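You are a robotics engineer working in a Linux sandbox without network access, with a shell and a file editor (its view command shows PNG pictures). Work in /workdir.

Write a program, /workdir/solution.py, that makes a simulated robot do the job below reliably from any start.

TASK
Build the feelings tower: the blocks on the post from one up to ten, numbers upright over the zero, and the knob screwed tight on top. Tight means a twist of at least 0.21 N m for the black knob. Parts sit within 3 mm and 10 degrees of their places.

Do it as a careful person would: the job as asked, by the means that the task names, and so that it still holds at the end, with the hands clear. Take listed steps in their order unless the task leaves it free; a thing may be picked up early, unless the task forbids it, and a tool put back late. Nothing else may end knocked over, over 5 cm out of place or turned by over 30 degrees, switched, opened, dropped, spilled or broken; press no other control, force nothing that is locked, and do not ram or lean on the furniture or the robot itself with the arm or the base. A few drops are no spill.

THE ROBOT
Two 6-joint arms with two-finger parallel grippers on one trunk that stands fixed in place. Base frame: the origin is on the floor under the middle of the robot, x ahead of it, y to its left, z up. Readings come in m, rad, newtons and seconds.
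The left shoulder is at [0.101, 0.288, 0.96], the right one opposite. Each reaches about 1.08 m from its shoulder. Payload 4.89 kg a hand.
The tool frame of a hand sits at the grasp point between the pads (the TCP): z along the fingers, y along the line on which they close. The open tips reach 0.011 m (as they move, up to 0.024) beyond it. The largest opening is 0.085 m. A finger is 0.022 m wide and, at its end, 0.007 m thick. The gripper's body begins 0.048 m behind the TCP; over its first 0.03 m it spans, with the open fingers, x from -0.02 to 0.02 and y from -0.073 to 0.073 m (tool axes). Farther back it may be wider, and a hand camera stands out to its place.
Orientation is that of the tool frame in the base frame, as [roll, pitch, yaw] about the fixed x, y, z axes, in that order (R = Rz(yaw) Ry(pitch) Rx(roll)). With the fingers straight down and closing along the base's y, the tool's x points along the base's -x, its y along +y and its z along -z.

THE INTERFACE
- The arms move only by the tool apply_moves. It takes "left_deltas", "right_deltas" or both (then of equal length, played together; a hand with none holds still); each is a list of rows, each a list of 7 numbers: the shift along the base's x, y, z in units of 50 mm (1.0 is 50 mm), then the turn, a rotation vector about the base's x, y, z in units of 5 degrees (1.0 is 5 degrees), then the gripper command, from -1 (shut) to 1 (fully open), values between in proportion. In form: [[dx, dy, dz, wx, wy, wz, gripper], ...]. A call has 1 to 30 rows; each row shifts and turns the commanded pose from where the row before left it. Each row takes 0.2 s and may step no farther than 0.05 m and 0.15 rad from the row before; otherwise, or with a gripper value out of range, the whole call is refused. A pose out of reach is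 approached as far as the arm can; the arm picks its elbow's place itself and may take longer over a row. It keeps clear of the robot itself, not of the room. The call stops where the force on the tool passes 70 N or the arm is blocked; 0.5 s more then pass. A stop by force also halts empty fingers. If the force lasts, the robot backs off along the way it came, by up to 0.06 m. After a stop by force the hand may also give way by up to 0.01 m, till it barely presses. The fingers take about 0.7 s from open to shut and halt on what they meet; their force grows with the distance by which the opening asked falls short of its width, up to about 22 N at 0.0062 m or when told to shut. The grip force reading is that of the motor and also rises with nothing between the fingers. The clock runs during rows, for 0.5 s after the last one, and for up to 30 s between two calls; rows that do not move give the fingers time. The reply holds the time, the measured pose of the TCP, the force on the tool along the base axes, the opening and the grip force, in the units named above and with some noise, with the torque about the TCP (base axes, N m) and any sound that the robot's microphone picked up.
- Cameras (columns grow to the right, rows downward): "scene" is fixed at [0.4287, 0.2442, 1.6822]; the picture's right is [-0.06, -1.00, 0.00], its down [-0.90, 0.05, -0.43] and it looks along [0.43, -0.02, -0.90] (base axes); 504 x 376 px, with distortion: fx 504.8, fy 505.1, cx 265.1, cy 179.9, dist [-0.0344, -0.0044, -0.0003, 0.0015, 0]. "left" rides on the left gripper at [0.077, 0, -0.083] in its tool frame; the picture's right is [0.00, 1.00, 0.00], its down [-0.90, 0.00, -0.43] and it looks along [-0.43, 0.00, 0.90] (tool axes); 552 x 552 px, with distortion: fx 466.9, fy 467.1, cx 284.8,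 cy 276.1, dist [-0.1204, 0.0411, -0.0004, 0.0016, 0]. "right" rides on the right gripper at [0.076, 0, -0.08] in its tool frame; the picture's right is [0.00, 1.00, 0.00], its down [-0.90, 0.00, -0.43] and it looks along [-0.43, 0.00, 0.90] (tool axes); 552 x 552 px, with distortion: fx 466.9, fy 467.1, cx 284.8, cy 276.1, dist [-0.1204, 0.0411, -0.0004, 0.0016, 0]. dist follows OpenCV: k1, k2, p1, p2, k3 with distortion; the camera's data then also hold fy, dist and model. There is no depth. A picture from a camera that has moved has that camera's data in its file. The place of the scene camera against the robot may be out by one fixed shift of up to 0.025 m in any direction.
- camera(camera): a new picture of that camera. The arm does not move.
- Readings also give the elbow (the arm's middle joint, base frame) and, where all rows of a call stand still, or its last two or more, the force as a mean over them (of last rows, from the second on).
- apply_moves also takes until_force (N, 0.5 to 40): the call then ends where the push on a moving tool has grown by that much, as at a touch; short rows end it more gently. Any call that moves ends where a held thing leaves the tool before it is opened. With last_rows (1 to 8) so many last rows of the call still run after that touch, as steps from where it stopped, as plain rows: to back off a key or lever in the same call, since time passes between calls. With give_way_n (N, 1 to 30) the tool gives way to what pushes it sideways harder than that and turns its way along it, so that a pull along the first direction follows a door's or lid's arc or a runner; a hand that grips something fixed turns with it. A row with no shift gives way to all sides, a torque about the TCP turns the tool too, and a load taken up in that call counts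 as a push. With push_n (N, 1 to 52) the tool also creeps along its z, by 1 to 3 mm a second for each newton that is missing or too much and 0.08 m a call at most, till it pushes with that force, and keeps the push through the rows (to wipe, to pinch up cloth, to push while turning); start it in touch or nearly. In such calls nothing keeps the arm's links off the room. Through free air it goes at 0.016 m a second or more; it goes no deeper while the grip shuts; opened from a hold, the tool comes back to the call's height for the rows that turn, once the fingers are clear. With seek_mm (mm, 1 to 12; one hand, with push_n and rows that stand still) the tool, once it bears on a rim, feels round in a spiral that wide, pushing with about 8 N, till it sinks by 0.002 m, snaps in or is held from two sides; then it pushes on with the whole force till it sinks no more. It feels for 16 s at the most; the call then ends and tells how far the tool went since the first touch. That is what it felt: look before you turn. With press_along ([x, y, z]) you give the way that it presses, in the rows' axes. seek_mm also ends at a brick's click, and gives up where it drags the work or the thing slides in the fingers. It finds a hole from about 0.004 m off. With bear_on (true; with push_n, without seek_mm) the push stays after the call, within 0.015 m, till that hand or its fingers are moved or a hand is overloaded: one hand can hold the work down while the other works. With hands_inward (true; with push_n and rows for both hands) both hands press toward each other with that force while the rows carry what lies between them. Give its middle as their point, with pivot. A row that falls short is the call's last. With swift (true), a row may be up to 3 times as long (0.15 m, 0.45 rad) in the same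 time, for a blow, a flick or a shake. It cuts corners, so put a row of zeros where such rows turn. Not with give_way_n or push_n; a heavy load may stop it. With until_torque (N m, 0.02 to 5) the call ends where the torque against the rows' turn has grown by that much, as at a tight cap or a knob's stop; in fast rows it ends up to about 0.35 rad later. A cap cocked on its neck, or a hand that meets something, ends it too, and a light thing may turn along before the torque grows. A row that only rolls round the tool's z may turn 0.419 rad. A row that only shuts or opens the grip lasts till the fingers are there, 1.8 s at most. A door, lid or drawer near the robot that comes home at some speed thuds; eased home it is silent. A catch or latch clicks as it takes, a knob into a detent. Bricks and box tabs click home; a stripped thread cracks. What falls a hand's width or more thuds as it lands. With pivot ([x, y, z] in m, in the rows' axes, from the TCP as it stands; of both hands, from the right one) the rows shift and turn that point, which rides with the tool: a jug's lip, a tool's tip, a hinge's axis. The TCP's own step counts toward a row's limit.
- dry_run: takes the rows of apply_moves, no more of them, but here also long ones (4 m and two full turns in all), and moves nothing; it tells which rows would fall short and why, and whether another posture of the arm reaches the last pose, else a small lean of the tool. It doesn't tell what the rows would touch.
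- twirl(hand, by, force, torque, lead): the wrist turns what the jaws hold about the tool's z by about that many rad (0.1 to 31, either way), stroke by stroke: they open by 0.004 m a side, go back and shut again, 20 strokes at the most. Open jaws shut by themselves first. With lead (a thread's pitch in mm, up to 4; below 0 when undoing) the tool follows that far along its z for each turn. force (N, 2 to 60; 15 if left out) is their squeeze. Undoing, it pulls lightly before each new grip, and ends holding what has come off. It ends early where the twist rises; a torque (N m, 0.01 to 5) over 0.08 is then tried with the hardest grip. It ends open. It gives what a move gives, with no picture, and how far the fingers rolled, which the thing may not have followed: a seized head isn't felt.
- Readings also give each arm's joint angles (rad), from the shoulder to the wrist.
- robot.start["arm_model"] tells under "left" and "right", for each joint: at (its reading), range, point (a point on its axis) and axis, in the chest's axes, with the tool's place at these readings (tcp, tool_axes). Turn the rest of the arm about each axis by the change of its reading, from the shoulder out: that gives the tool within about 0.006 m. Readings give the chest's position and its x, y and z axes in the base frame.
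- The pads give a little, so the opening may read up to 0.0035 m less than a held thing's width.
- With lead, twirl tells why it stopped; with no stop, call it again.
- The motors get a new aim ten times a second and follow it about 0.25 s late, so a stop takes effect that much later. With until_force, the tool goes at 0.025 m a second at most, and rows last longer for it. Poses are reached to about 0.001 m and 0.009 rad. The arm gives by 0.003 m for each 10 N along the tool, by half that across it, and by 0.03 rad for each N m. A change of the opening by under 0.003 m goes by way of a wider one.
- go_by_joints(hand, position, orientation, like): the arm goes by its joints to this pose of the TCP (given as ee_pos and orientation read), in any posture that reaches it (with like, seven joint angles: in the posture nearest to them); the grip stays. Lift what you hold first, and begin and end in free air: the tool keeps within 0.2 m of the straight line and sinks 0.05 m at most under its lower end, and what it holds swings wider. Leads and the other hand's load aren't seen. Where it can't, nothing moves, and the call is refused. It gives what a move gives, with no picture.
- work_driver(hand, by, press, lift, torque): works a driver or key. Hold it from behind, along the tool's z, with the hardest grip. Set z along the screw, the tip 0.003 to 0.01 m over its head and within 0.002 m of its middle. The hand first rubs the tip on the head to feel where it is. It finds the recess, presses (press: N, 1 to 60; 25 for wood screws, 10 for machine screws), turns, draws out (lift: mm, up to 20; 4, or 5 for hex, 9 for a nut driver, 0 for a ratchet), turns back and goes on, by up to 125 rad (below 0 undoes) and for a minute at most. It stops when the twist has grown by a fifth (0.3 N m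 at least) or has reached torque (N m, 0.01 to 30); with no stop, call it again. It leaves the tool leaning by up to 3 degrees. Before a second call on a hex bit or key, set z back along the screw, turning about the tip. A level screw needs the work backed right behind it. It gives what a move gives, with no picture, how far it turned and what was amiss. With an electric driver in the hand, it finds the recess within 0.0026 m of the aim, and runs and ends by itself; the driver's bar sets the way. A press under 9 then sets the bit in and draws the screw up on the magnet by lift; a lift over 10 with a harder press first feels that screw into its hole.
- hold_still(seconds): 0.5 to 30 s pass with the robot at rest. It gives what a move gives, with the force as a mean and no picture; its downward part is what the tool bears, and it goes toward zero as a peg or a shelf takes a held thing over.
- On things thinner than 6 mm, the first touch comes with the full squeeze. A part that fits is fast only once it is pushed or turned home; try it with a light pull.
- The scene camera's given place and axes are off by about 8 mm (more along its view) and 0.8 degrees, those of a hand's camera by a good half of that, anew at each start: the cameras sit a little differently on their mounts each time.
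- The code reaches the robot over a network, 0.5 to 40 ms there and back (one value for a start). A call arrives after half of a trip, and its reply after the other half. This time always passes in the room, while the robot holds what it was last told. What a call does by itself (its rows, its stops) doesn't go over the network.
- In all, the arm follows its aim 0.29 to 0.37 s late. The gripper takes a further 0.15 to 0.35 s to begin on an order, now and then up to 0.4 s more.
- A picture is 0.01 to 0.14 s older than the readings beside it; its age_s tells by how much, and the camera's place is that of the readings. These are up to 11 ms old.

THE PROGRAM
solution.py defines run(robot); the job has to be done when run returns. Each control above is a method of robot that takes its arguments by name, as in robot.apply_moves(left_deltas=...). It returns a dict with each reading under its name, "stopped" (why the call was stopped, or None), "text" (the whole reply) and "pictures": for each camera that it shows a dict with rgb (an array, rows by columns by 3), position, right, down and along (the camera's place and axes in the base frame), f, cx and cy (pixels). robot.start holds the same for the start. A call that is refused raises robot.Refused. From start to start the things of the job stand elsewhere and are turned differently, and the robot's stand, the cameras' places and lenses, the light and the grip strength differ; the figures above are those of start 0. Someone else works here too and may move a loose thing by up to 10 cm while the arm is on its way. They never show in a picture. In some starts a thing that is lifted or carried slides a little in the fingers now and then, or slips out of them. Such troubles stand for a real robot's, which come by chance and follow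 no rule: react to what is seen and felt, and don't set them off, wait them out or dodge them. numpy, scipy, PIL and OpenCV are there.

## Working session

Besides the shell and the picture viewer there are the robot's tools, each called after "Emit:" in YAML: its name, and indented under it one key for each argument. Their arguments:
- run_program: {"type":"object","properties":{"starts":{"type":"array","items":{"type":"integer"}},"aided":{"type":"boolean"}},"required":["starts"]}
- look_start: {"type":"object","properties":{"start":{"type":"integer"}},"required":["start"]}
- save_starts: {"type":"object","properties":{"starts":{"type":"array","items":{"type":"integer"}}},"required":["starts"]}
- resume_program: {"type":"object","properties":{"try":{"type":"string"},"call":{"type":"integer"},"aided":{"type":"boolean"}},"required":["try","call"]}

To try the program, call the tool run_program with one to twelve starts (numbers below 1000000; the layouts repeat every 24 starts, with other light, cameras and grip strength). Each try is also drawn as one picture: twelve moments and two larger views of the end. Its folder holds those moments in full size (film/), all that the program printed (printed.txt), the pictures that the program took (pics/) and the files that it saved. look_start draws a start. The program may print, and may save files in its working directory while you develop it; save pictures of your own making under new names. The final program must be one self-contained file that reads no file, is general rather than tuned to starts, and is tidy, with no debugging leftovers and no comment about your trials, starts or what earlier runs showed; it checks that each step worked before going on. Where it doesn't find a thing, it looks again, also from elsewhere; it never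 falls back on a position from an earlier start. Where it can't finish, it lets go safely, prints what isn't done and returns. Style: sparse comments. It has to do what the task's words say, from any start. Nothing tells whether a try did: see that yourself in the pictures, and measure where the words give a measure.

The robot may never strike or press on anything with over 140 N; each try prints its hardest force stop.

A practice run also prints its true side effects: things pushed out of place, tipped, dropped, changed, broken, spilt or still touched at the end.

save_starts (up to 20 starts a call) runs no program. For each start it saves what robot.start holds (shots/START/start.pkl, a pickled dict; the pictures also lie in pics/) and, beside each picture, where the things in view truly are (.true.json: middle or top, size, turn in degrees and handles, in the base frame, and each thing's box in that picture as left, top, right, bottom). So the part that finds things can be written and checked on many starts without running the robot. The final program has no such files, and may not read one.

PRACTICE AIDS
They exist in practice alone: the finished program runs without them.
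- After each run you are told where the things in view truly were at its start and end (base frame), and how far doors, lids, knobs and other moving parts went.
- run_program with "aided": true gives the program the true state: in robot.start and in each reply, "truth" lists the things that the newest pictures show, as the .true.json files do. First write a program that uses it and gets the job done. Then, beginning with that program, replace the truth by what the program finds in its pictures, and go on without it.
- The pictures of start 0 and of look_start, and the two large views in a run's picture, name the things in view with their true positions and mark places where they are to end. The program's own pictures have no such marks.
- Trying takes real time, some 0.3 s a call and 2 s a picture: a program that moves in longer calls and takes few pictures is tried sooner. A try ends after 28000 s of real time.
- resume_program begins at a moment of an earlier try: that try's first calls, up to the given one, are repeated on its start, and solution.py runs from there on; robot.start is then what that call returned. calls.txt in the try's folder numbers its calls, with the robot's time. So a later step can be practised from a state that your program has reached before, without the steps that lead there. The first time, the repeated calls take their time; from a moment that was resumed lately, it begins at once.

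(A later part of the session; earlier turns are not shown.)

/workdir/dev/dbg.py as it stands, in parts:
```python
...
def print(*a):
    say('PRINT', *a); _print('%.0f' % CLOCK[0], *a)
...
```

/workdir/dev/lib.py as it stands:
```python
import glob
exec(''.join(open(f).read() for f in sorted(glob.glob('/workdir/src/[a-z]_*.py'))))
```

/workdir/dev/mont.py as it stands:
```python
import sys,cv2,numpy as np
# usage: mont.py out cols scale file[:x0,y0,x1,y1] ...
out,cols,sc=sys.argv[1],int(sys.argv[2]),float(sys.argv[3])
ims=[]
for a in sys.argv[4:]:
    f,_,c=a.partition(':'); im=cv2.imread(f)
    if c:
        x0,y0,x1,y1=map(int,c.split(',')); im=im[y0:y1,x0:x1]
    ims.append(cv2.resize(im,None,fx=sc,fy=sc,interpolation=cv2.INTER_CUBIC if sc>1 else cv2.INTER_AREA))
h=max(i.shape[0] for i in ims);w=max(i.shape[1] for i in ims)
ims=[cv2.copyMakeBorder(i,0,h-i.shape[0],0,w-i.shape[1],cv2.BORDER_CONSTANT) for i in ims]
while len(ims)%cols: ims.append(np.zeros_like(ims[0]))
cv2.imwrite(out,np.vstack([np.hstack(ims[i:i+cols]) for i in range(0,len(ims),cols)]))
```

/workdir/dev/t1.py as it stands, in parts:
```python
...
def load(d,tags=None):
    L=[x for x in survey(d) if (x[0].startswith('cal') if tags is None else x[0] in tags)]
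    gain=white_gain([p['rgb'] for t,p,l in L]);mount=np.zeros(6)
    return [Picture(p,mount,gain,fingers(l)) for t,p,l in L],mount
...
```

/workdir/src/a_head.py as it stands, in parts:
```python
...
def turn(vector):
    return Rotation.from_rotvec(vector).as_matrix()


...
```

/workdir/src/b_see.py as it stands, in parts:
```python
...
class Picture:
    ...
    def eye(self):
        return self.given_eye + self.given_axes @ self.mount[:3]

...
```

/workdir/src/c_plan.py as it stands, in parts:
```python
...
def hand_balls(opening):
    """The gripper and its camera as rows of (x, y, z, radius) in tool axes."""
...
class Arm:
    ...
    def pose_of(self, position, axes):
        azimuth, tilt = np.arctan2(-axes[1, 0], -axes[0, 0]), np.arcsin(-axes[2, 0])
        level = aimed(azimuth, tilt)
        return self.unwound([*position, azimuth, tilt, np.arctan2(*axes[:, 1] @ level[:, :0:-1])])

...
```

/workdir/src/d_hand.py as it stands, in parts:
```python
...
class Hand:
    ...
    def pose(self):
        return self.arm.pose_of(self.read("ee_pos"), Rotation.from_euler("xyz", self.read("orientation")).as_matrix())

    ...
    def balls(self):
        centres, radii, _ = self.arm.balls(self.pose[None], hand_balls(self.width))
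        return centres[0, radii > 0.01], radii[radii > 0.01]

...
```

```bash
cd /workdir; grep '!!' runs/007_start13/trace.txt | head -3 | cut -c1-300; grep -v '!!' runs/007_start13/trace.txt | awk '$1>440 && $1<525' | cut -c1-220 | head -70;  grep -v '!!' runs/007_start13/trace.txt | tail -1
```

```text
   2.8 !! call 1 [("right joints allow a turn about the tool's z of", [3.142, -2.967])]
   5.1 !! call 2 [("left joints allow a turn about the tool's z of", [2.967, -3.142])]
   5.1 !! call 3 [('taken', '')]
 440.1 > pick 7
 440.1  best_grasp 7[671.3, 394.1, 739.0] yaw 130 up 1.00 -> [(679.4 400.9 754.1|-140.3 35.0 0.0) hold[-0.0, 0.0, 18.5]]  
 440.1  route (669.1 395.9 813.1|-50.1 -0.1 0.0) (679.4 400.9 814.1|-140.3 35.0 0.0) 0.074 None -> [(601.6 337.9 825.2|-112.1 12.7 0.0) (679.4 400.9 814.1|-140.3 35.0 0.0)]  
 444.7  confirm 7 pic272 -> True 7[670.2, 393.9, 739.0] yaw 130 up 1.00 share 0.98 
 444.7  print 7[670.2, 393.9, 739.0] yaw 130 up 1.00 lead 1.05
 448.0  feel (678.3 400.7 754.1|-139.9 35.0 0.0) 6 -> False (677.4 401.0 753.0|-139.7 35.0 -0.1) F [-0.5, 0.7, 0.7] 
 450.1  grip 0 -> None 0.0582 
 451.6 > thread 7
 451.6  route (678.8 399.9 815.0|-140.1 35.3 0.2) (758.7 247.6 979.2|22.8 34.9 0.0) 0.05815 hold[-0.3, 0.9, 17.6] -> [(717.0 290.9 904.2|-98.1 31.7 0.1) (758.7 247.6 979.2|22.8 34.9 0.0)]  
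 457.4  inspect -> pic278 hold[0.5, 0.4, 17.1] 7[768.5, 252.9, 963.3] yaw -67 up 1.00 share 0.87 
 457.4  confirm stand pic278 -> True stand[850.5, 287.2, 747.4] yaw -67 up 1.00 share 1.00 
 459.1  inspect -> pic280 hold[-0.0, 0.1, 16.9] 7[848.8, 288.8, 964.4] yaw -67 up 1.00 share 0.87 
 463.8  feel (841.5 283.3 944.2|22.8 35.1 0.0) 7 -> False (840.3 283.6 944.2|23.0 35.2 0.3) F [2.6, 0.1, 0.9] 
 465.2  force -> [2.47, -0.33, 0.74]  
 468.4  feel (841.3 283.5 887.8|22.8 35.1 0.0) 8 -> False (841.8 282.9 889.0|23.0 35.1 0.0) F [-3.1, 3.4, 4.0] 
 470.3  grip 0.07415 -> None 0.0747 
 471.6  seated 7 pic288 -> True  
 471.6 > pick 8
 471.6  print 8[753.5, 72.8, 739.0] yaw -180 up 1.00 lead 1.00
 471.6  best_grasp 8[753.5, 72.8, 739.0] yaw -180 up 1.00 -> [(753.4 84.1 753.4|-89.8 38.0 0.0) hold[0.0, -0.0, 18.4]]  
 471.6  route (800.1 263.5 951.5|22.9 35.2 0.0) (753.4 84.1 813.4|-89.8 38.0 0.0) 0.077 None -> [(753.4 84.1 813.4|-89.8 38.0 0.0)]  
 475.8  confirm 8 pic290 -> True 8[753.5, 72.7, 739.3] yaw -180 up 1.00 share 0.99 
 475.8  print 8[753.5, 72.7, 739.3] yaw -180 up 1.00 lead 1.05
 479.3  feel (753.4 84.0 753.8|-89.8 38.0 0.0) 6 -> False (751.2 84.7 752.9|-89.6 37.7 0.5) F [-0.3, 0.3, -0.4] 
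 482.6  grip 0 -> None 0.0612 
 483.9 > thread 8
 483.9  route (752.7 85.7 814.5|-90.0 38.1 -0.2) (757.1 247.7 979.9|22.9 38.1 0.0) 0.06126 hold[0.1, 0.0, 18.5] -> [(757.1 247.7 979.9|22.9 38.1 0.0)]  
 487.9  inspect -> pic297 hold[-0.4, 0.2, 18.6] 8[767.9, 251.5, 964.0] yaw -68 up 1.00 share 0.88 
 487.9  confirm stand pic297 -> True stand[850.3, 287.0, 747.4] yaw -67 up 1.00 share 1.00 
 489.6  inspect -> pic299 hold[-0.5, 0.5, 18.5] 8[853.0, 286.4, 965.7] yaw -67 up 1.00 share 0.88 
 495.4  feel (839.5 282.0 944.5|22.9 38.3 0.0) 7 -> False (839.1 283.2 944.7|22.6 38.4 -0.0) F [1.0, -2.5, 0.6] 
 496.7  force -> [1.3, -2.56, 0.56]  
 499.2  feel (839.6 282.2 906.5|22.9 38.3 0.0) 8 -> False (839.5 281.8 907.6|23.0 38.4 -0.3) F [-0.8, 3.2, 1.8] 
 500.5  grip 0.07726 -> None 0.078 
 501.8  seated 8 pic308 -> True  
 501.8 > pick 9
 501.8  print 9[697.2, 248.4, 739.3] yaw -39 up 1.00 lead 1.00
 501.8  best_grasp 9[697.2, 248.4, 739.3] yaw -39 up 1.00 -> [(690.4 239.9 753.2|51.5 38.0 0.0) hold[0.0, 0.0, 17.6]]  
 501.8  route (795.8 262.7 966.2|23.0 38.4 -0.3) (690.4 239.9 813.2|51.5 38.0 0.0) 0.08 None -> [(690.4 239.9 813.2|51.5 38.0 0.0)]  
 504.0  confirm 9 pic310 -> True 9[680.8, 219.2, 785.4] yaw -38 up 1.00 share 1.00 
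 504.0  print 9[680.8, 219.2, 785.4] yaw -38 up 1.00 lead 0.26
 504.0  route (692.5 240.2 813.1|51.5 37.9 0.3) (671.4 200.7 918.9|86.0 21.0 0.0) 0.085 None -> [(671.4 200.7 918.9|86.0 21.0 0.0)]  
 506.8  detect 9 [pic312] -> 9[696.6, 234.1, 785.4] yaw 142 up 1.00  
 506.8  confirm 9 pic312 -> True 9[696.7, 234.1, 785.4] yaw 142 up 1.00 share 0.83 
 506.8  print 9[696.7, 234.1, 785.4] yaw -38 up 1.00 lead 1.00
 506.8 PRINT Trying again: block 9 lies otherwise than thought
 506.8 > pick 9
 506.8  print 9[696.7, 234.1, 785.4] yaw -38 up 1.00 lead 1.05
 506.8  best_grasp 9[696.7, 234.1, 785.4] yaw -38 up 1.00 -> [(689.9 225.6 799.3|51.6 38.0 0.0) hold[-0.0, -0.0, 17.6]]  
 506.8  route (669.7 200.9 917.0|85.7 21.4 -0.4) (689.9 225.6 859.3|51.6 38.0 0.0) 0.08 None -> [(689.9 225.6 859.3|51.6 38.0 0.0)]  
 509.6  detect 9 [pic314] -> None  
 509.6  confirm 9 pic314 -> False 9[696.7, 234.1, 785.4] yaw -38 up 1.00 share 0.14 
 509.6  detect 9 [pic314] -> None  
 509.6 PRINT Trying again: block 9 is not where it was
 509.6 > pick 9
 509.6  > search 9
 509.6   route (690.9 225.5 859.3|51.5 37.7 0.1) (647.5 208.3 1004.8|7.0 15.6 0.0) 0.085 None -> [(647.5 208.3 1004.8|7.0 15.6 0.0)]  
 513.1   detect 9 [pic316] -> 9[688.1, 249.1, 785.4] yaw 142 up 1.00  
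 513.1   detect 10 [pic316] -> None  
 513.1   detect 9 [pic316] -> 9[688.1, 249.1, 785.4] yaw 142 up 1.00  
 513.1  print 9[688.1, 249.1, 785.4] yaw -38 up 1.00 lead 1.00
 513.1  best_grasp 9[688.1, 249.1, 785.4] yaw -38 up 1.00 -> [(681.4 240.6 799.3|51.6 38.0 0.0) hold[-0.0, 0.0, 17.6]]  
 513.1  route (650.1 205.8 1006.1|6.9 15.7 -0.1) (681.4 240.6 859.3|51.6 38.0 0.0) 0.08 None -> [(681.4 240.6 859.3|51.6 38.0 0.0)]  
 516.5  detect 9 [pic318] -> None  
 516.5  detect 10 [pic318] -> None  
 516.5  confirm 9 pic318 -> False 9[688.1, 249.1, 785.4] yaw -38 up 1.00 share 0.00 
 516.5  detect 9 [pic318] -> None  
 516.5 PRINT Trying again: block 9 is not where it was
 516.5 > pick 9
 516.5  > search 9
 604.3 room 0.667 [0.854 0.013 0.792] [1.004 0.227 0.73 ] table 0.7763945067072757 [ -4.9  23.  -39.1   2.6  25.6   1.4]
```

```bash
cd /workdir; grep  'leant\|blocked' runs/007_start16/trace.txt | cut -c1-250; grep -v '!!' runs/007_start16/trace.txt | awk '($1>98 && $1<120)||($1>248&&$1<262)||($1>365&&$1<380)' | cut -c1-220 | head -70;  grep -v '!!' runs/007_start16/trace.txt | tail -1
```

```text
  66.9 !! call 28 [("left joints allow a turn about the tool's z of", [4.712, -1.222]), ('the left forearm leant on something, up to 7 N', '')]
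  68.0 !! call 29 [("left joints allow a turn about the tool's z of", [4.712, -1.222]), ('the left forearm leant on something, up to 12 N', '')]
  69.9 !! call 30 [("left joints allow a turn about the tool's z of", [4.712, -1.222]), ('the left forearm leant on something, up to 19 N', '')]
  71.2 !! call 31 [("left joints allow a turn about the tool's z of", [4.712, -1.222]), ('the left forearm leant on something, up to 13 N', '')]
 249.4 !! call 136 [("left joints allow a turn about the tool's z of", [1.396, -4.712]), ('the left forearm leant on something, up to 27 N', '')]
 250.5 !! call 137 [("left joints allow a turn about the tool's z of", [1.396, -4.712]), ('the left forearm leant on something, up to 41 N', ''), ('hardest press of base, trunk or arm so far', '41 N')]
 251.6 !! call 138 [("left joints allow a turn about the tool's z of", [1.396, -4.712]), ('the left forearm leant on something, up to 65 N', ''), ('hardest press of base, trunk or arm so far', '65 N')]
 253.3 !! call 139 [("left joints allow a turn about the tool's z of", [1.396, -4.712]), ('the left forearm leant on something, up to 79 N', ''), ('hardest press of base, trunk or arm so far', '79 N')]
 253.3 !! call 139 stopped in row 2 (left hand): the arm was blocked (forearm on something outside); the commanded pose is now the measured one
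 369.5 !! call 211 [("left joints allow a turn about the tool's z of", [2.269, -3.665]), ('the left forearm leant on something, up to 66 N', ''), ('hardest press of base, trunk or arm so far', '79 N')]
 371.5 !! call 213 [("left joints allow a turn about the tool's z of", [2.269, -3.665]), ('the left forearm leant on something, up to 75 N', ''), ('hardest press of base, trunk or arm so far', '79 N')]
 371.5 !! call 213 stopped in row 2 (left hand): the arm was blocked (forearm on something outside); the commanded pose is now the measured one
 373.8 !! call 214 [("left joints allow a turn about the tool's z of", [2.269, -3.665]), ('the left forearm leant on something, up to 50 N', ''), ('hardest press of base, trunk or arm so far', '79 N')]
 375.7 !! call 215 [("left joints allow a turn about the tool's z of", [2.269, -3.665]), ('the left forearm leant on something, up to 73 N', ''), ('hardest press of base, trunk or arm so far', '79 N')]
 375.7 !! call 215 stopped in row 3 (left hand): the arm was blocked (forearm on something outside); the commanded pose is now the measured one
 377.3 !! call 217 [("left joints allow a turn about the tool's z of", [2.269, -3.665]), ('the left forearm leant on something, up to 57 N', ''), ('hardest press of base, trunk or arm so far', '79 N')]
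 378.6 !! call 219 [("left joints allow a turn about the tool's z of", [2.269, -3.665]), ('the left forearm leant on something, up to 68 N', ''), ('hardest press of base, trunk or arm so far', '79 N')]
 380.5 !! call 220 [("left joints allow a turn about the tool's z of", [2.269, -3.665]), ('the left forearm leant on something, up to 69 N', ''), ('hardest press of base, trunk or arm so far', '79 N')]
 381.6 !! call 221 [("left joints allow a turn about the tool's z of", [2.269, -3.665]), ('the left forearm leant on something, up to 58 N', ''), ('hardest press of base, trunk or arm so far', '79 N')]
 382.7 !! call 222 [("left joints allow a turn about the tool's z of", [2.269, -3.665]), ('the left forearm leant on something, up to 62 N', ''), ('hardest press of base, trunk or arm so far', '79 N')]
 383.8 !! call 223 [("left joints allow a turn about the tool's z of", [2.269, -3.665]), ('the left forearm leant on something, up to 61 N', ''), ('hardest press of base, trunk or arm so far', '79 N')]
 385.9 !! call 224 [("left joints allow a turn about the tool's z of", [2.269, -3.665]), ('the left forearm leant on something, up to 66 N', ''), ('hardest press of base, trunk or arm so far', '79 N')]
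 387.2 !! call 225 [("left joints allow a turn about the tool's z of", [2.269, -3.665]), ('the left forearm leant on something, up to 77 N', ''), ('heard', 'thud'), ('hardest press of base, trunk or arm so far', '79 N')]
 393.5 !! call 226 [("left joints allow a turn about the tool's z of", [4.887, -1.047]), ('the left forearm leant on something, up to 65 N', ''), ('hardest press of base, trunk or arm so far', '79 N')]
 102.0  feel (798.2 302.3 786.2|-0.3 35.2 0.0) 8 -> False (797.5 302.2 787.1|-0.6 35.3 -0.0) F [-0.5, 0.0, 2.3] 
 103.2  grip 0.05613 -> None 0.0557 
 104.5  seated 1 pic48 -> True  
 104.5 > pick 2
 104.5  print 2[709.1, 450.1, 739.7] yaw -172 up 1.00 lead 1.00
 104.5  best_grasp 2[709.1, 450.1, 739.7] yaw -172 up 1.00 -> [(695.3 448.2 757.5|8.0 38.0 0.0) hold[0.0, 0.0, 22.6]]  
 104.5  route (755.0 303.8 848.4|-0.1 35.3 -0.0) (695.3 448.2 817.5|8.0 38.0 0.0) 0.054 None -> [(695.3 448.2 817.5|8.0 38.0 0.0)]  
 107.1  confirm 2 pic50 -> True 2[709.0, 450.0, 739.7] yaw -172 up 1.00 share 1.00 
 107.1  print 2[709.0, 450.0, 739.7] yaw -172 up 1.00 lead 1.05
 110.2  feel (695.2 448.0 757.5|8.2 38.0 0.0) 6 -> True (695.0 447.5 770.5|8.4 38.0 0.0) F [0.1, 0.7, 2.4] 
 111.5  detect 2 [pic54] -> 2[699.2, 399.8, 739.7] yaw 3 up 1.00  
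 111.5  detect 3 [pic54] -> 3[787.8, 429.3, 739.7] yaw 63 up 1.00  
 111.5  detect 4 [pic54] -> None  
 111.5  detect 5 [pic54] -> None  
 111.5  detect 6 [pic54] -> None  
 111.5  detect 7 [pic54] -> None  
 111.5  detect 8 [pic54] -> None  
 111.5  detect 9 [pic54] -> None  
 111.5  detect 10 [pic54] -> None  
 111.5 PRINT Trying again: a finger came down on something beside block 2
 111.5 > pick 2
 111.5  print 2[699.2, 399.8, 739.7] yaw -177 up 1.00 lead 1.00
 111.5  best_grasp 2[699.2, 399.8, 739.7] yaw -177 up 1.00 -> [(686.5 399.1 757.8|3.2 35.0 0.0) hold[-0.0, 0.0, 22.1]]  
 111.5  route (696.5 447.5 816.5|7.8 37.9 -0.1) (686.5 399.1 817.8|3.2 35.0 0.0) 0.054 None -> [(686.5 399.1 817.8|3.2 35.0 0.0)]  
 113.5  confirm 2 pic56 -> True 2[698.8, 400.0, 739.7] yaw -176 up 1.00 share 1.00 
 113.5  print 2[698.8, 400.0, 739.7] yaw -176 up 1.00 lead 1.05
 116.7  feel (686.1 399.2 757.8|3.6 35.0 0.0) 6 -> False (686.5 398.7 756.1|4.2 34.8 0.5) F [0.4, 0.3, 0.3] 
 118.7  grip 0 -> None 0.0381 
 249.4  feel (858.8 158.2 757.1|-101.6 8.0 0.0) 6 -> False (860.5 157.9 763.3|-101.7 7.8 -0.7) F [0.1, 0.3, -0.1] 
 255.0  grip 0 -> None 0.0001 
 256.7  grip 0.054 -> None 0.0549 
 258.0 PRINT Trying again: the fingers did not close on block 6
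 258.0 > pick 6
 258.0  > search 6
 258.0   route (859.0 157.6 817.5|-101.5 8.2 0.0) (798.9 235.1 1013.8|-56.4 0.2 0.0) 0.085 None -> [(862.0 231.4 953.7|-79.6 2.9 0.0) (798.9 235.1 1013.8|-56.4 0.2 0.0)]  
 261.0   detect 6 [pic144] -> 6[880.3, 150.1, 739.8] yaw 73 up 1.00  
 261.0   detect 6 [pic144] -> 6[880.3, 150.1, 739.8] yaw 73 up 1.00  
 261.0  print 6[880.3, 150.1, 739.8] yaw 73 up 1.00 lead 1.05
 261.0  best_grasp 6[880.3, 150.1, 739.8] yaw 73 up 1.00 -> [(881.8 155.1 757.9|-107.2 16.0 0.0) hold[0.0, -0.0, 18.8]]  
 261.0  route (799.7 235.7 1012.9|-56.5 0.1 -0.1) (881.8 155.1 817.9|-107.2 16.0 0.0) 0.054 None -> [(839.0 190.5 907.9|-90.9 5.9 -0.1) (881.8 155.1 817.9|-107.2 16.0 0.0)]  
 369.5  confirm 9 pic212 -> True 9[684.0, 576.8, 740.2] yaw 172 up 1.00 share 1.00 
 369.5  print 9[684.0, 576.8, 740.2] yaw 172 up 1.00 lead 1.05
 373.8  feel (670.2 578.7 758.0|-7.7 38.0 0.0) 6 -> True (666.1 570.7 766.0|-7.5 37.7 0.4) F [-0.6, 0.7, -0.6] 
 375.7  detect 9 [pic216] -> 9[684.4, 576.9, 740.2] yaw 173 up 1.00  
 375.7  detect 10 [pic216] -> None  
 375.7 PRINT Trying again: a finger came down on something beside block 9
 375.7 > pick 9
 375.7  print 9[684.4, 576.9, 740.2] yaw 173 up 1.00 lead 1.05
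 375.7  best_grasp 9[684.4, 576.9, 740.2] yaw 173 up 1.00 -> [(670.6 578.6 758.0|-7.3 38.0 0.0) hold[-0.0, 0.0, 22.6]]  
 375.7  route (665.2 558.4 786.2|-8.0 37.7 0.4) (670.6 578.6 818.0|-7.3 38.0 0.0) 0.054 None -> [(670.6 578.6 818.0|-7.3 38.0 0.0)]  
 377.3  confirm 9 pic218 -> True 9[684.3, 576.5, 740.2] yaw 173 up 1.00 share 1.00 
 377.3  print 9[684.3, 576.5, 740.2] yaw 173 up 1.00 lead 1.05
 519.2 room 0.8755 [0.859 0.064 0.793] [1.012 0.284 0.731] table 0.740049456355376 [  -9.7   11.1   -0.5   -7.7 -104.4  181.2]
```

```bash
cd /workdir; cat > dev/k1.py <<'E'
import sys;sys.path.insert(0,'dev')
from lib import *; import pickle
L=pickle.load(open(sys.argv[1]+'/log.pkl','rb'));st=L[0][2];M=st['arm_model']['left']
def fk(q):
    R=np.eye(3);t=np.zeros(3);P=[];A=[]
    for i in range(7):
        p=R@np.array(M['point'][i])+t;a=R@np.array(M['axis'][i]);P.append(p);A.append(a)
        r=turn(a*(q[i]-M['at'][i]));t=r@(t-p)+p;R=r@R
    return np.array(P)+st['chest position'],np.array(A),R@np.array(M['tcp'])+t+st['chest position']
arm=Arm(st,'left')
for i in map(int,sys.argv[2:]):
    o=L[i][2];P,A,tcp=fk(o['left_joint angles']);pose=arm.pose_of(np.array(o['left_ee_pos']),Rotation.from_euler('xyz',o['left_orientation']).as_matrix())
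    c,r,_=arm.balls(pose[None],hand_balls(.05))
    print(i,[k[-10:] for k in o if 'leant' in k],'tcp',o['left_ee_pos'],(tcp-o['left_ee_pos']).round(3),'elbow',P[3].round(3),o['left_elbow'],'w1',P[4].round(3),'n',A[4].round(2),'knee',P[5].round(3),'model end',(c[0,-10]+(c[0,-9]-c[0,-10])*16/29).round(3))
E
python dev/k1.py runs/007_start16 27 28 29 30 31 32 135 136 137 138 139 140 211 213 215 225; python dev/mont.py v/a.png 3 0.9 runs/007_start16/pics/00{3,5,7,9}_left.png runs/007_start16/pics/01{1,3}_left.png; ls runs/007_start16/film
```

```text
27 [] tcp [0.9122, 0.4732, 0.786] [-0.    -0.001 -0.   ] elbow [0.461 0.436 1.1  ] [0.461, 0.4334, 1.098] w1 [0.839 0.459 0.997] n [ 0.06 -1.   -0.  ] knee [0.846 0.332 0.997] model end [0.839 0.467 0.997]
28 [' up to 7 N'] tcp [0.9145, 0.4725, 0.7592] [ 0.  0. -0.] elbow [0.466 0.437 1.085] [0.4656, 0.4331, 1.0847] w1 [0.84  0.459 0.969] n [ 0.06 -1.   -0.  ] knee [0.847 0.332 0.969] model end [0.839 0.466 0.97 ]
29 ['up to 12 N'] tcp [0.9136, 0.474, 0.7578] [-0.     0.    -0.001] elbow [0.466 0.438 1.085] [0.4665, 0.4391, 1.0855] w1 [0.839 0.46  0.967] n [ 0.06 -1.    0.  ] knee [0.846 0.334 0.967] model end [0.838 0.467 0.968]
30 ['up to 19 N'] tcp [0.9133, 0.4747, 0.759] [ 0.  0. -0.] elbow [0.465 0.438 1.088] [0.4656, 0.4407, 1.086] w1 [0.837 0.46  0.968] n [ 0.06 -1.   -0.  ] knee [0.845 0.334 0.968] model end [0.837 0.467 0.968]
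31 ['up to 13 N'] tcp [0.9137, 0.4713, 0.8157] [0. 0. 0.] elbow [0.458 0.436 1.108] [0.4562, 0.4348, 1.1075] w1 [0.841 0.458 1.027] n [ 0.06 -1.    0.  ] knee [0.849 0.331 1.027] model end [0.841 0.465 1.027]
32 [] tcp [0.806, 0.3646, 0.9847] [0. 0. 0.] elbow [0.312 0.489 1.295] [0.3116, 0.4905, 1.2946] w1 [0.677 0.599 1.203] n [ 0.29 -0.96  0.  ] knee [0.714 0.477 1.203] model end [0.675 0.605 1.203]
135 [] tcp [0.8575, 0.1584, 0.7844] [-0.    -0.001 -0.   ] elbow [0.422 0.37  1.178] [0.4237, 0.3727, 1.1788] w1 [0.78  0.328 1.025] n [-0.12 -0.99 -0.  ] knee [0.766 0.202 1.025] model end [0.781 0.336 1.026]
136 ['up to 27 N'] tcp [0.8605, 0.1579, 0.7633] [ 0.001 -0.001  0.   ] elbow [0.427 0.37  1.168] [0.4262, 0.3669, 1.168] w1 [0.78  0.328 1.003] n [-0.12 -0.99  0.  ] knee [0.766 0.202 1.003] model end [0.781 0.335 1.003]
137 ['up to 41 N'] tcp [0.8596, 0.1568, 0.7628] [ 0.001 -0.001 -0.001] elbow [0.428 0.37  1.167] [0.4267, 0.3699, 1.1674] w1 [0.78  0.328 1.002] n [-0.12 -0.99  0.  ] knee [0.766 0.202 1.002] model end [0.78  0.335 1.003]
138 ['up to 65 N'] tcp [0.859, 0.1575, 0.7615] [ 0.002  0.    -0.001] elbow [0.429 0.37  1.165] [0.4274, 0.3682, 1.1647] w1 [0.782 0.329 1.001] n [-0.11 -0.99 -0.  ] knee [0.768 0.203 1.001] model end [0.781 0.336 1.002]
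139 ['up to 79 N'] tcp [0.8568, 0.1631, 0.7722] [ 0.    -0.001 -0.   ] elbow [0.422 0.372 1.177] [0.424, 0.3726, 1.1759] w1 [0.776 0.332 1.012] n [-0.11 -0.99  0.  ] knee [0.762 0.206 1.012] model end [0.776 0.34  1.012]
140 [] tcp [0.8571, 0.1632, 0.773] [-0.    -0.001  0.001] elbow [0.422 0.372 1.178] [0.424, 0.3726, 1.1759] w1 [0.776 0.332 1.014] n [-0.11 -0.99  0.  ] knee [0.762 0.206 1.014] model end [0.777 0.34  1.013]
211 ['up to 66 N'] tcp [0.669, 0.5746, 0.8178] [ 0.     0.001 -0.001] elbow [0.249 0.551 1.317] [0.249, 0.5518, 1.3187] w1 [0.376 0.646 0.959] n [ 0.6 -0.8 -0. ] knee [0.452 0.544 0.959] model end [0.372 0.65  0.96 ]
213 ['up to 75 N'] tcp [0.6652, 0.5618, 0.7972] [ 0.001  0.    -0.   ] elbow [0.263 0.556 1.307] [0.2619, 0.5582, 1.3096] w1 [0.375 0.636 0.94 ] n [ 0.58 -0.81 -0.  ] knee [0.448 0.533 0.94 ] model end [0.37  0.641 0.94 ]
215 ['up to 73 N'] tcp [0.6652, 0.5584, 0.7862] [ 0.  0. -0.] elbow [0.272 0.561 1.3  ] [0.273, 0.5612, 1.2976] w1 [0.374 0.634 0.929] n [ 0.58 -0.82  0.  ] knee [0.448 0.53  0.929] model end [0.37  0.639 0.929]
225 ['up to 77 N'] tcp [0.6701, 0.5792, 0.8181] [ 0.     0.001 -0.001] elbow [0.248 0.553 1.317] [0.2454, 0.5524, 1.3181] w1 [0.376 0.65  0.96 ] n [ 0.6 -0.8  0. ] knee [0.453 0.548 0.96 ] model end [0.372 0.654 0.96 ]
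00_0s.png
01_44s.png
02_64s.png
03_91s.png
04_115s.png
05_147s.png
06_180s.png
07_232s.png
08_276s.png
09_351s.png
10_415s.png
11_519s.png[ WARN:0@0.022] global loadsave.cpp:275 findDecoder imread_('runs/007_start16/pics/003_left.png'): can't open/read file: check file path/integrity
Traceback (most recent call last):
  File "/workdir/dev/mont.py", line 9, in <module>
    ims.append(cv2.resize(im,None,fx=sc,fy=sc,interpolation=cv2.INTER_CUBIC if sc>1 else cv2.INTER_AREA))
               ~~~~~~~~~~^^^^^^^^^^^^^^^^^^^^^^^^^^^^^^^^^^^^^^^^^^^^^^^^^^^^^^^^^^^^^^^^^^^^^^^^^^^^^^^
cv2.error: OpenCV(4.12.0) /io/opencv/modules/imgproc/src/resize.cpp:4208: error: (-215:Assertion failed) !ssize.empty() in function 'resize'
```

View /workdir/v/a.png

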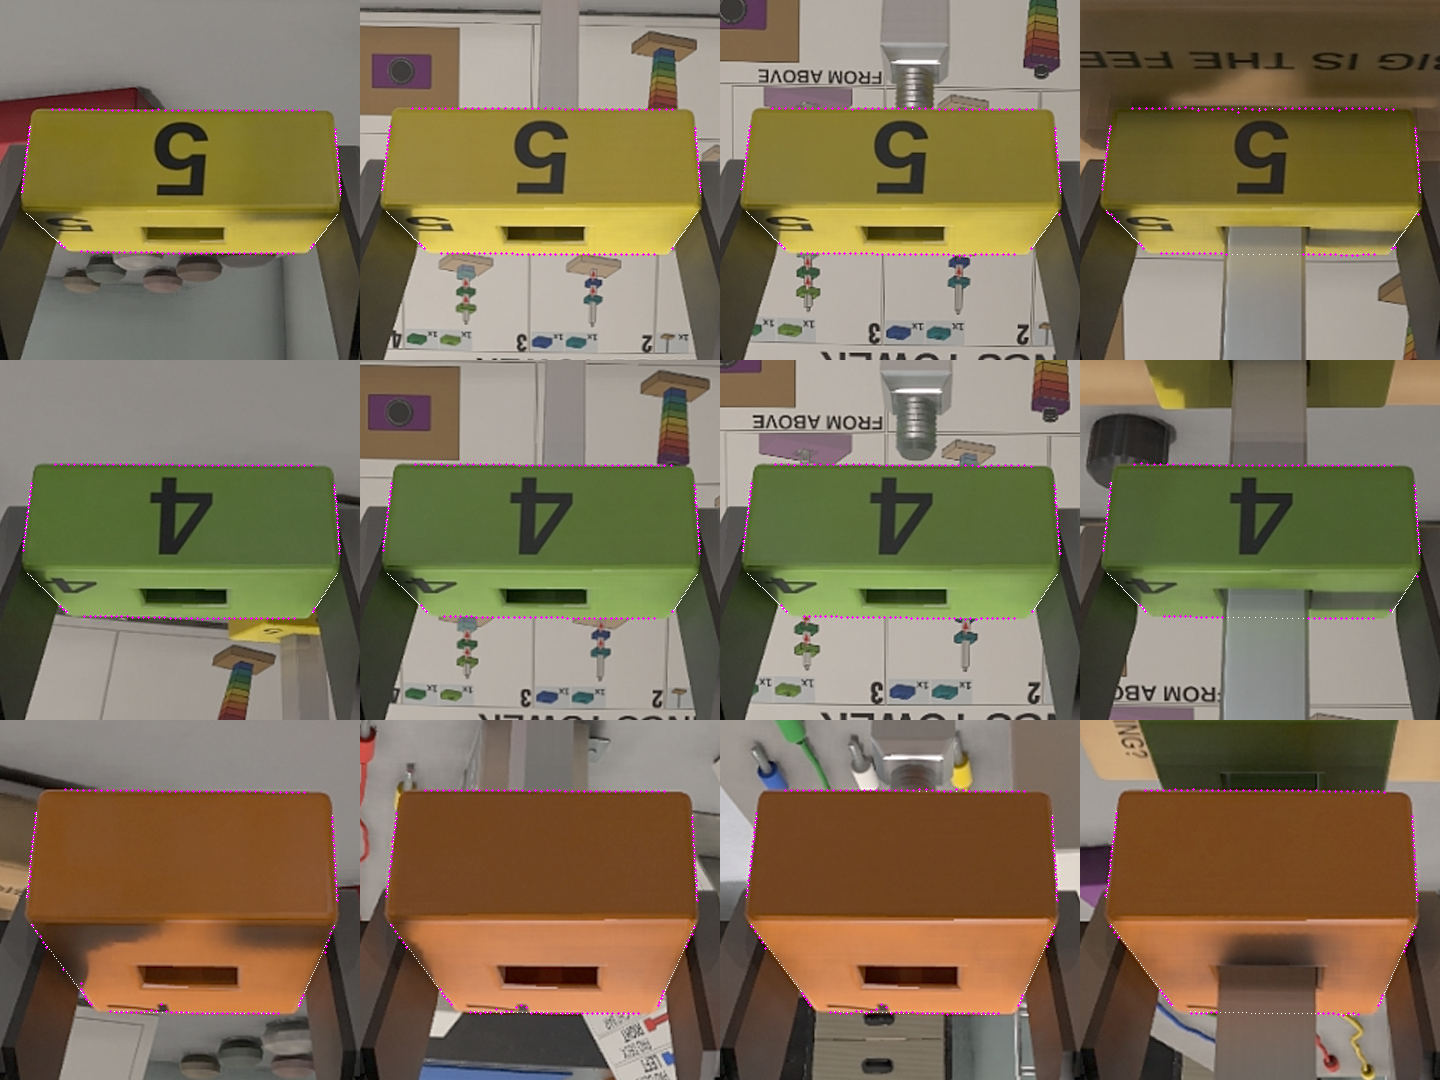

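```bash
cd /workdir && ls && cat mk.sh && wc -l src/* dev/* && cat src/a_head.py
```

```text
dev
mk.sh
pics
runs
shots
solution.py
src
start0
v
#!/bin/bash
cd /workdir; if [ "$1" = final ]; then cat src/*.py > solution.py; else cat src/*.py dev/dbg.py "$@" > solution.py; fi; python -m pyflakes solution.py 2>/dev/null; python -c "import ast;ast.parse(open('solution.py').read())"
   116 src/a_head.py
   417 src/b_see.py
   453 src/c_plan.py
    77 src/d_hand.py
   465 src/e_job.py
    41 dev/base.py
    49 dev/cal.pkl
    86 dev/dbg.py
    29 dev/e1.py
    52 dev/e2.py
    10 dev/e3.py
    14 dev/k1.py
    12 dev/lg.py
     2 dev/lib.py
    37 dev/m1.py
    17 dev/m2.py
    23 dev/m3.py
    13 dev/mont.py
    38 dev/p1.py
    22 dev/p2.py
    22 dev/p3.py
    27 dev/p4.py
    42 dev/p5.py
     9 dev/p6.py
    41 dev/t1.py
    15 dev/t2.py
     9 dev/t3.py
    27 dev/t4.py
    19 dev/t5.py
    18 dev/t6.py
    13 dev/t7.py
    19 dev/t8.py
    10 dev/tr.py
    13 dev/viz.py
  2257 total
"""Builds the feelings tower: ten number blocks on the post, then the knob screwed tight."""
import heapq
import itertools

import cv2
import numpy as np
from scipy import ndimage
from scipy.spatial.distance import cdist
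from scipy.spatial.transform import Rotation

DEG = np.pi / 180
UP = np.array([0.0, 0.0, 1.0])
CORNERS = np.array(list(itertools.product((-1.0, 1.0), repeat=3)))

BLOCK_HUES = (224, 193, 137, 91, 52.5, 40, 24, 7.5, 355.5, 281)
BLOCK_HUE_SPANS = (15, 15, 20, 18, 7, 7, 8, 7, 7, 28)
BLOCK_WIDTH, BLOCK_HEIGHT = 0.038, 0.018
KNOB_RADIUS, KNOB_HEIGHT = 0.0148, 0.0215
BASE_SIZE, BASE_TOP = (0.130, 0.100, 0.021), 0.028
POST_WIDTH, POST_TOP, STUD_TOP = 0.014, 0.207, 0.218
BEVELS = {"block": 0.0016, "knob": 0.0005, "stand": 0.003}
SPEAKER_SIZE = (0.070, 0.070, 0.125)


class GiveUp(Exception):
    """The job cannot go on."""


class Retry(Exception):
    """A step did not work out and is to be planned anew."""


class Slipped(Exception):
    """The held part has left the fingers."""


def turn(vector):
    return Rotation.from_rotvec(vector).as_matrix()


def turn_of(matrix):
    return Rotation.from_matrix(matrix).as_rotvec()


def yawed(angle):
    return turn(angle * UP)


def heading(angle):
    return np.array([np.cos(angle), np.sin(angle), 0.0])


def wrap(angle):
    return (angle + np.pi) % (2 * np.pi) - np.pi


class Box:
    def __init__(self, centre, axes, size):
        self.centre = np.array(centre, float)
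        self.axes = np.array(axes, float)
        self.half = np.array(size, float) / 2

    @property
    def yaw(self):
        return np.arctan2(self.axes[1, 0], self.axes[0, 0])

    def to_base(self, points):
        return self.centre + points @ self.axes.T

    def distance(self, points):
        over = np.abs((points - self.centre) @ self.axes) - self.half
        return np.linalg.norm(np.maximum(over, 0), axis=-1) + np.minimum(over.max(-1), 0)

    def hides(self, eye, points, margin=0.002):
        start = (eye - self.centre) @ self.axes
        ray = (points - eye) @ self.axes
        ray[np.abs(ray) < 1e-9] = 1e-9
        ends = np.array([(side * (self.half + margin) - start) / ray for side in (-1, 1)])
        enter, leave = ends.min(0).max(-1), ends.max(0).min(-1)
        return (enter < leave) & (leave > 0) & (enter < 0.99)


class Part(Box):
    """A block (1 to 10), the "knob" or the wooden base of the "stand"."""

    def __init__(self, name):
        self.name = name
        self.is_block = isinstance(name, int)
        if self.is_block:
            size = (0.037 + 0.003 * name, BLOCK_WIDTH, BLOCK_HEIGHT)
        else:
            size = BASE_SIZE if name == "stand" else (2 * KNOB_RADIUS, 2 * KNOB_RADIUS, KNOB_HEIGHT)
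        super().__init__(np.zeros(3), np.eye(3), size)
        self.shape = CORNERS * self.half
        if name == "knob":
            self.shape = np.array([(r * heading(a) + z * UP) * self.half for a in np.arange(0, 360, 15) * DEG
                                   for r, z in ((1, -1), (1, 0.72), (0.83, 1))])

    def __str__(self):
        return f"block {self.name}" if self.is_block else f"the {self.name}"

    def at(self, centre, axes=None):
        part = Part(self.name)
        part.centre = np.array(centre, float)
        part.axes = np.array(self.axes if axes is None else axes)
        return part

    def rise(self):
        """Height of the centre over what the part lies on."""
        if self.name == "stand":
            return BASE_TOP - self.half[2]
        return -(self.shape @ self.axes[2]).min()

    def resting_axes(self):
        sides = [np.eye(3), turn([np.pi / 2, 0, 0]), turn([0, np.pi / 2, 0])]
        return sides[:3 if self.is_block else 2 if self.name == "knob" else 1]
```

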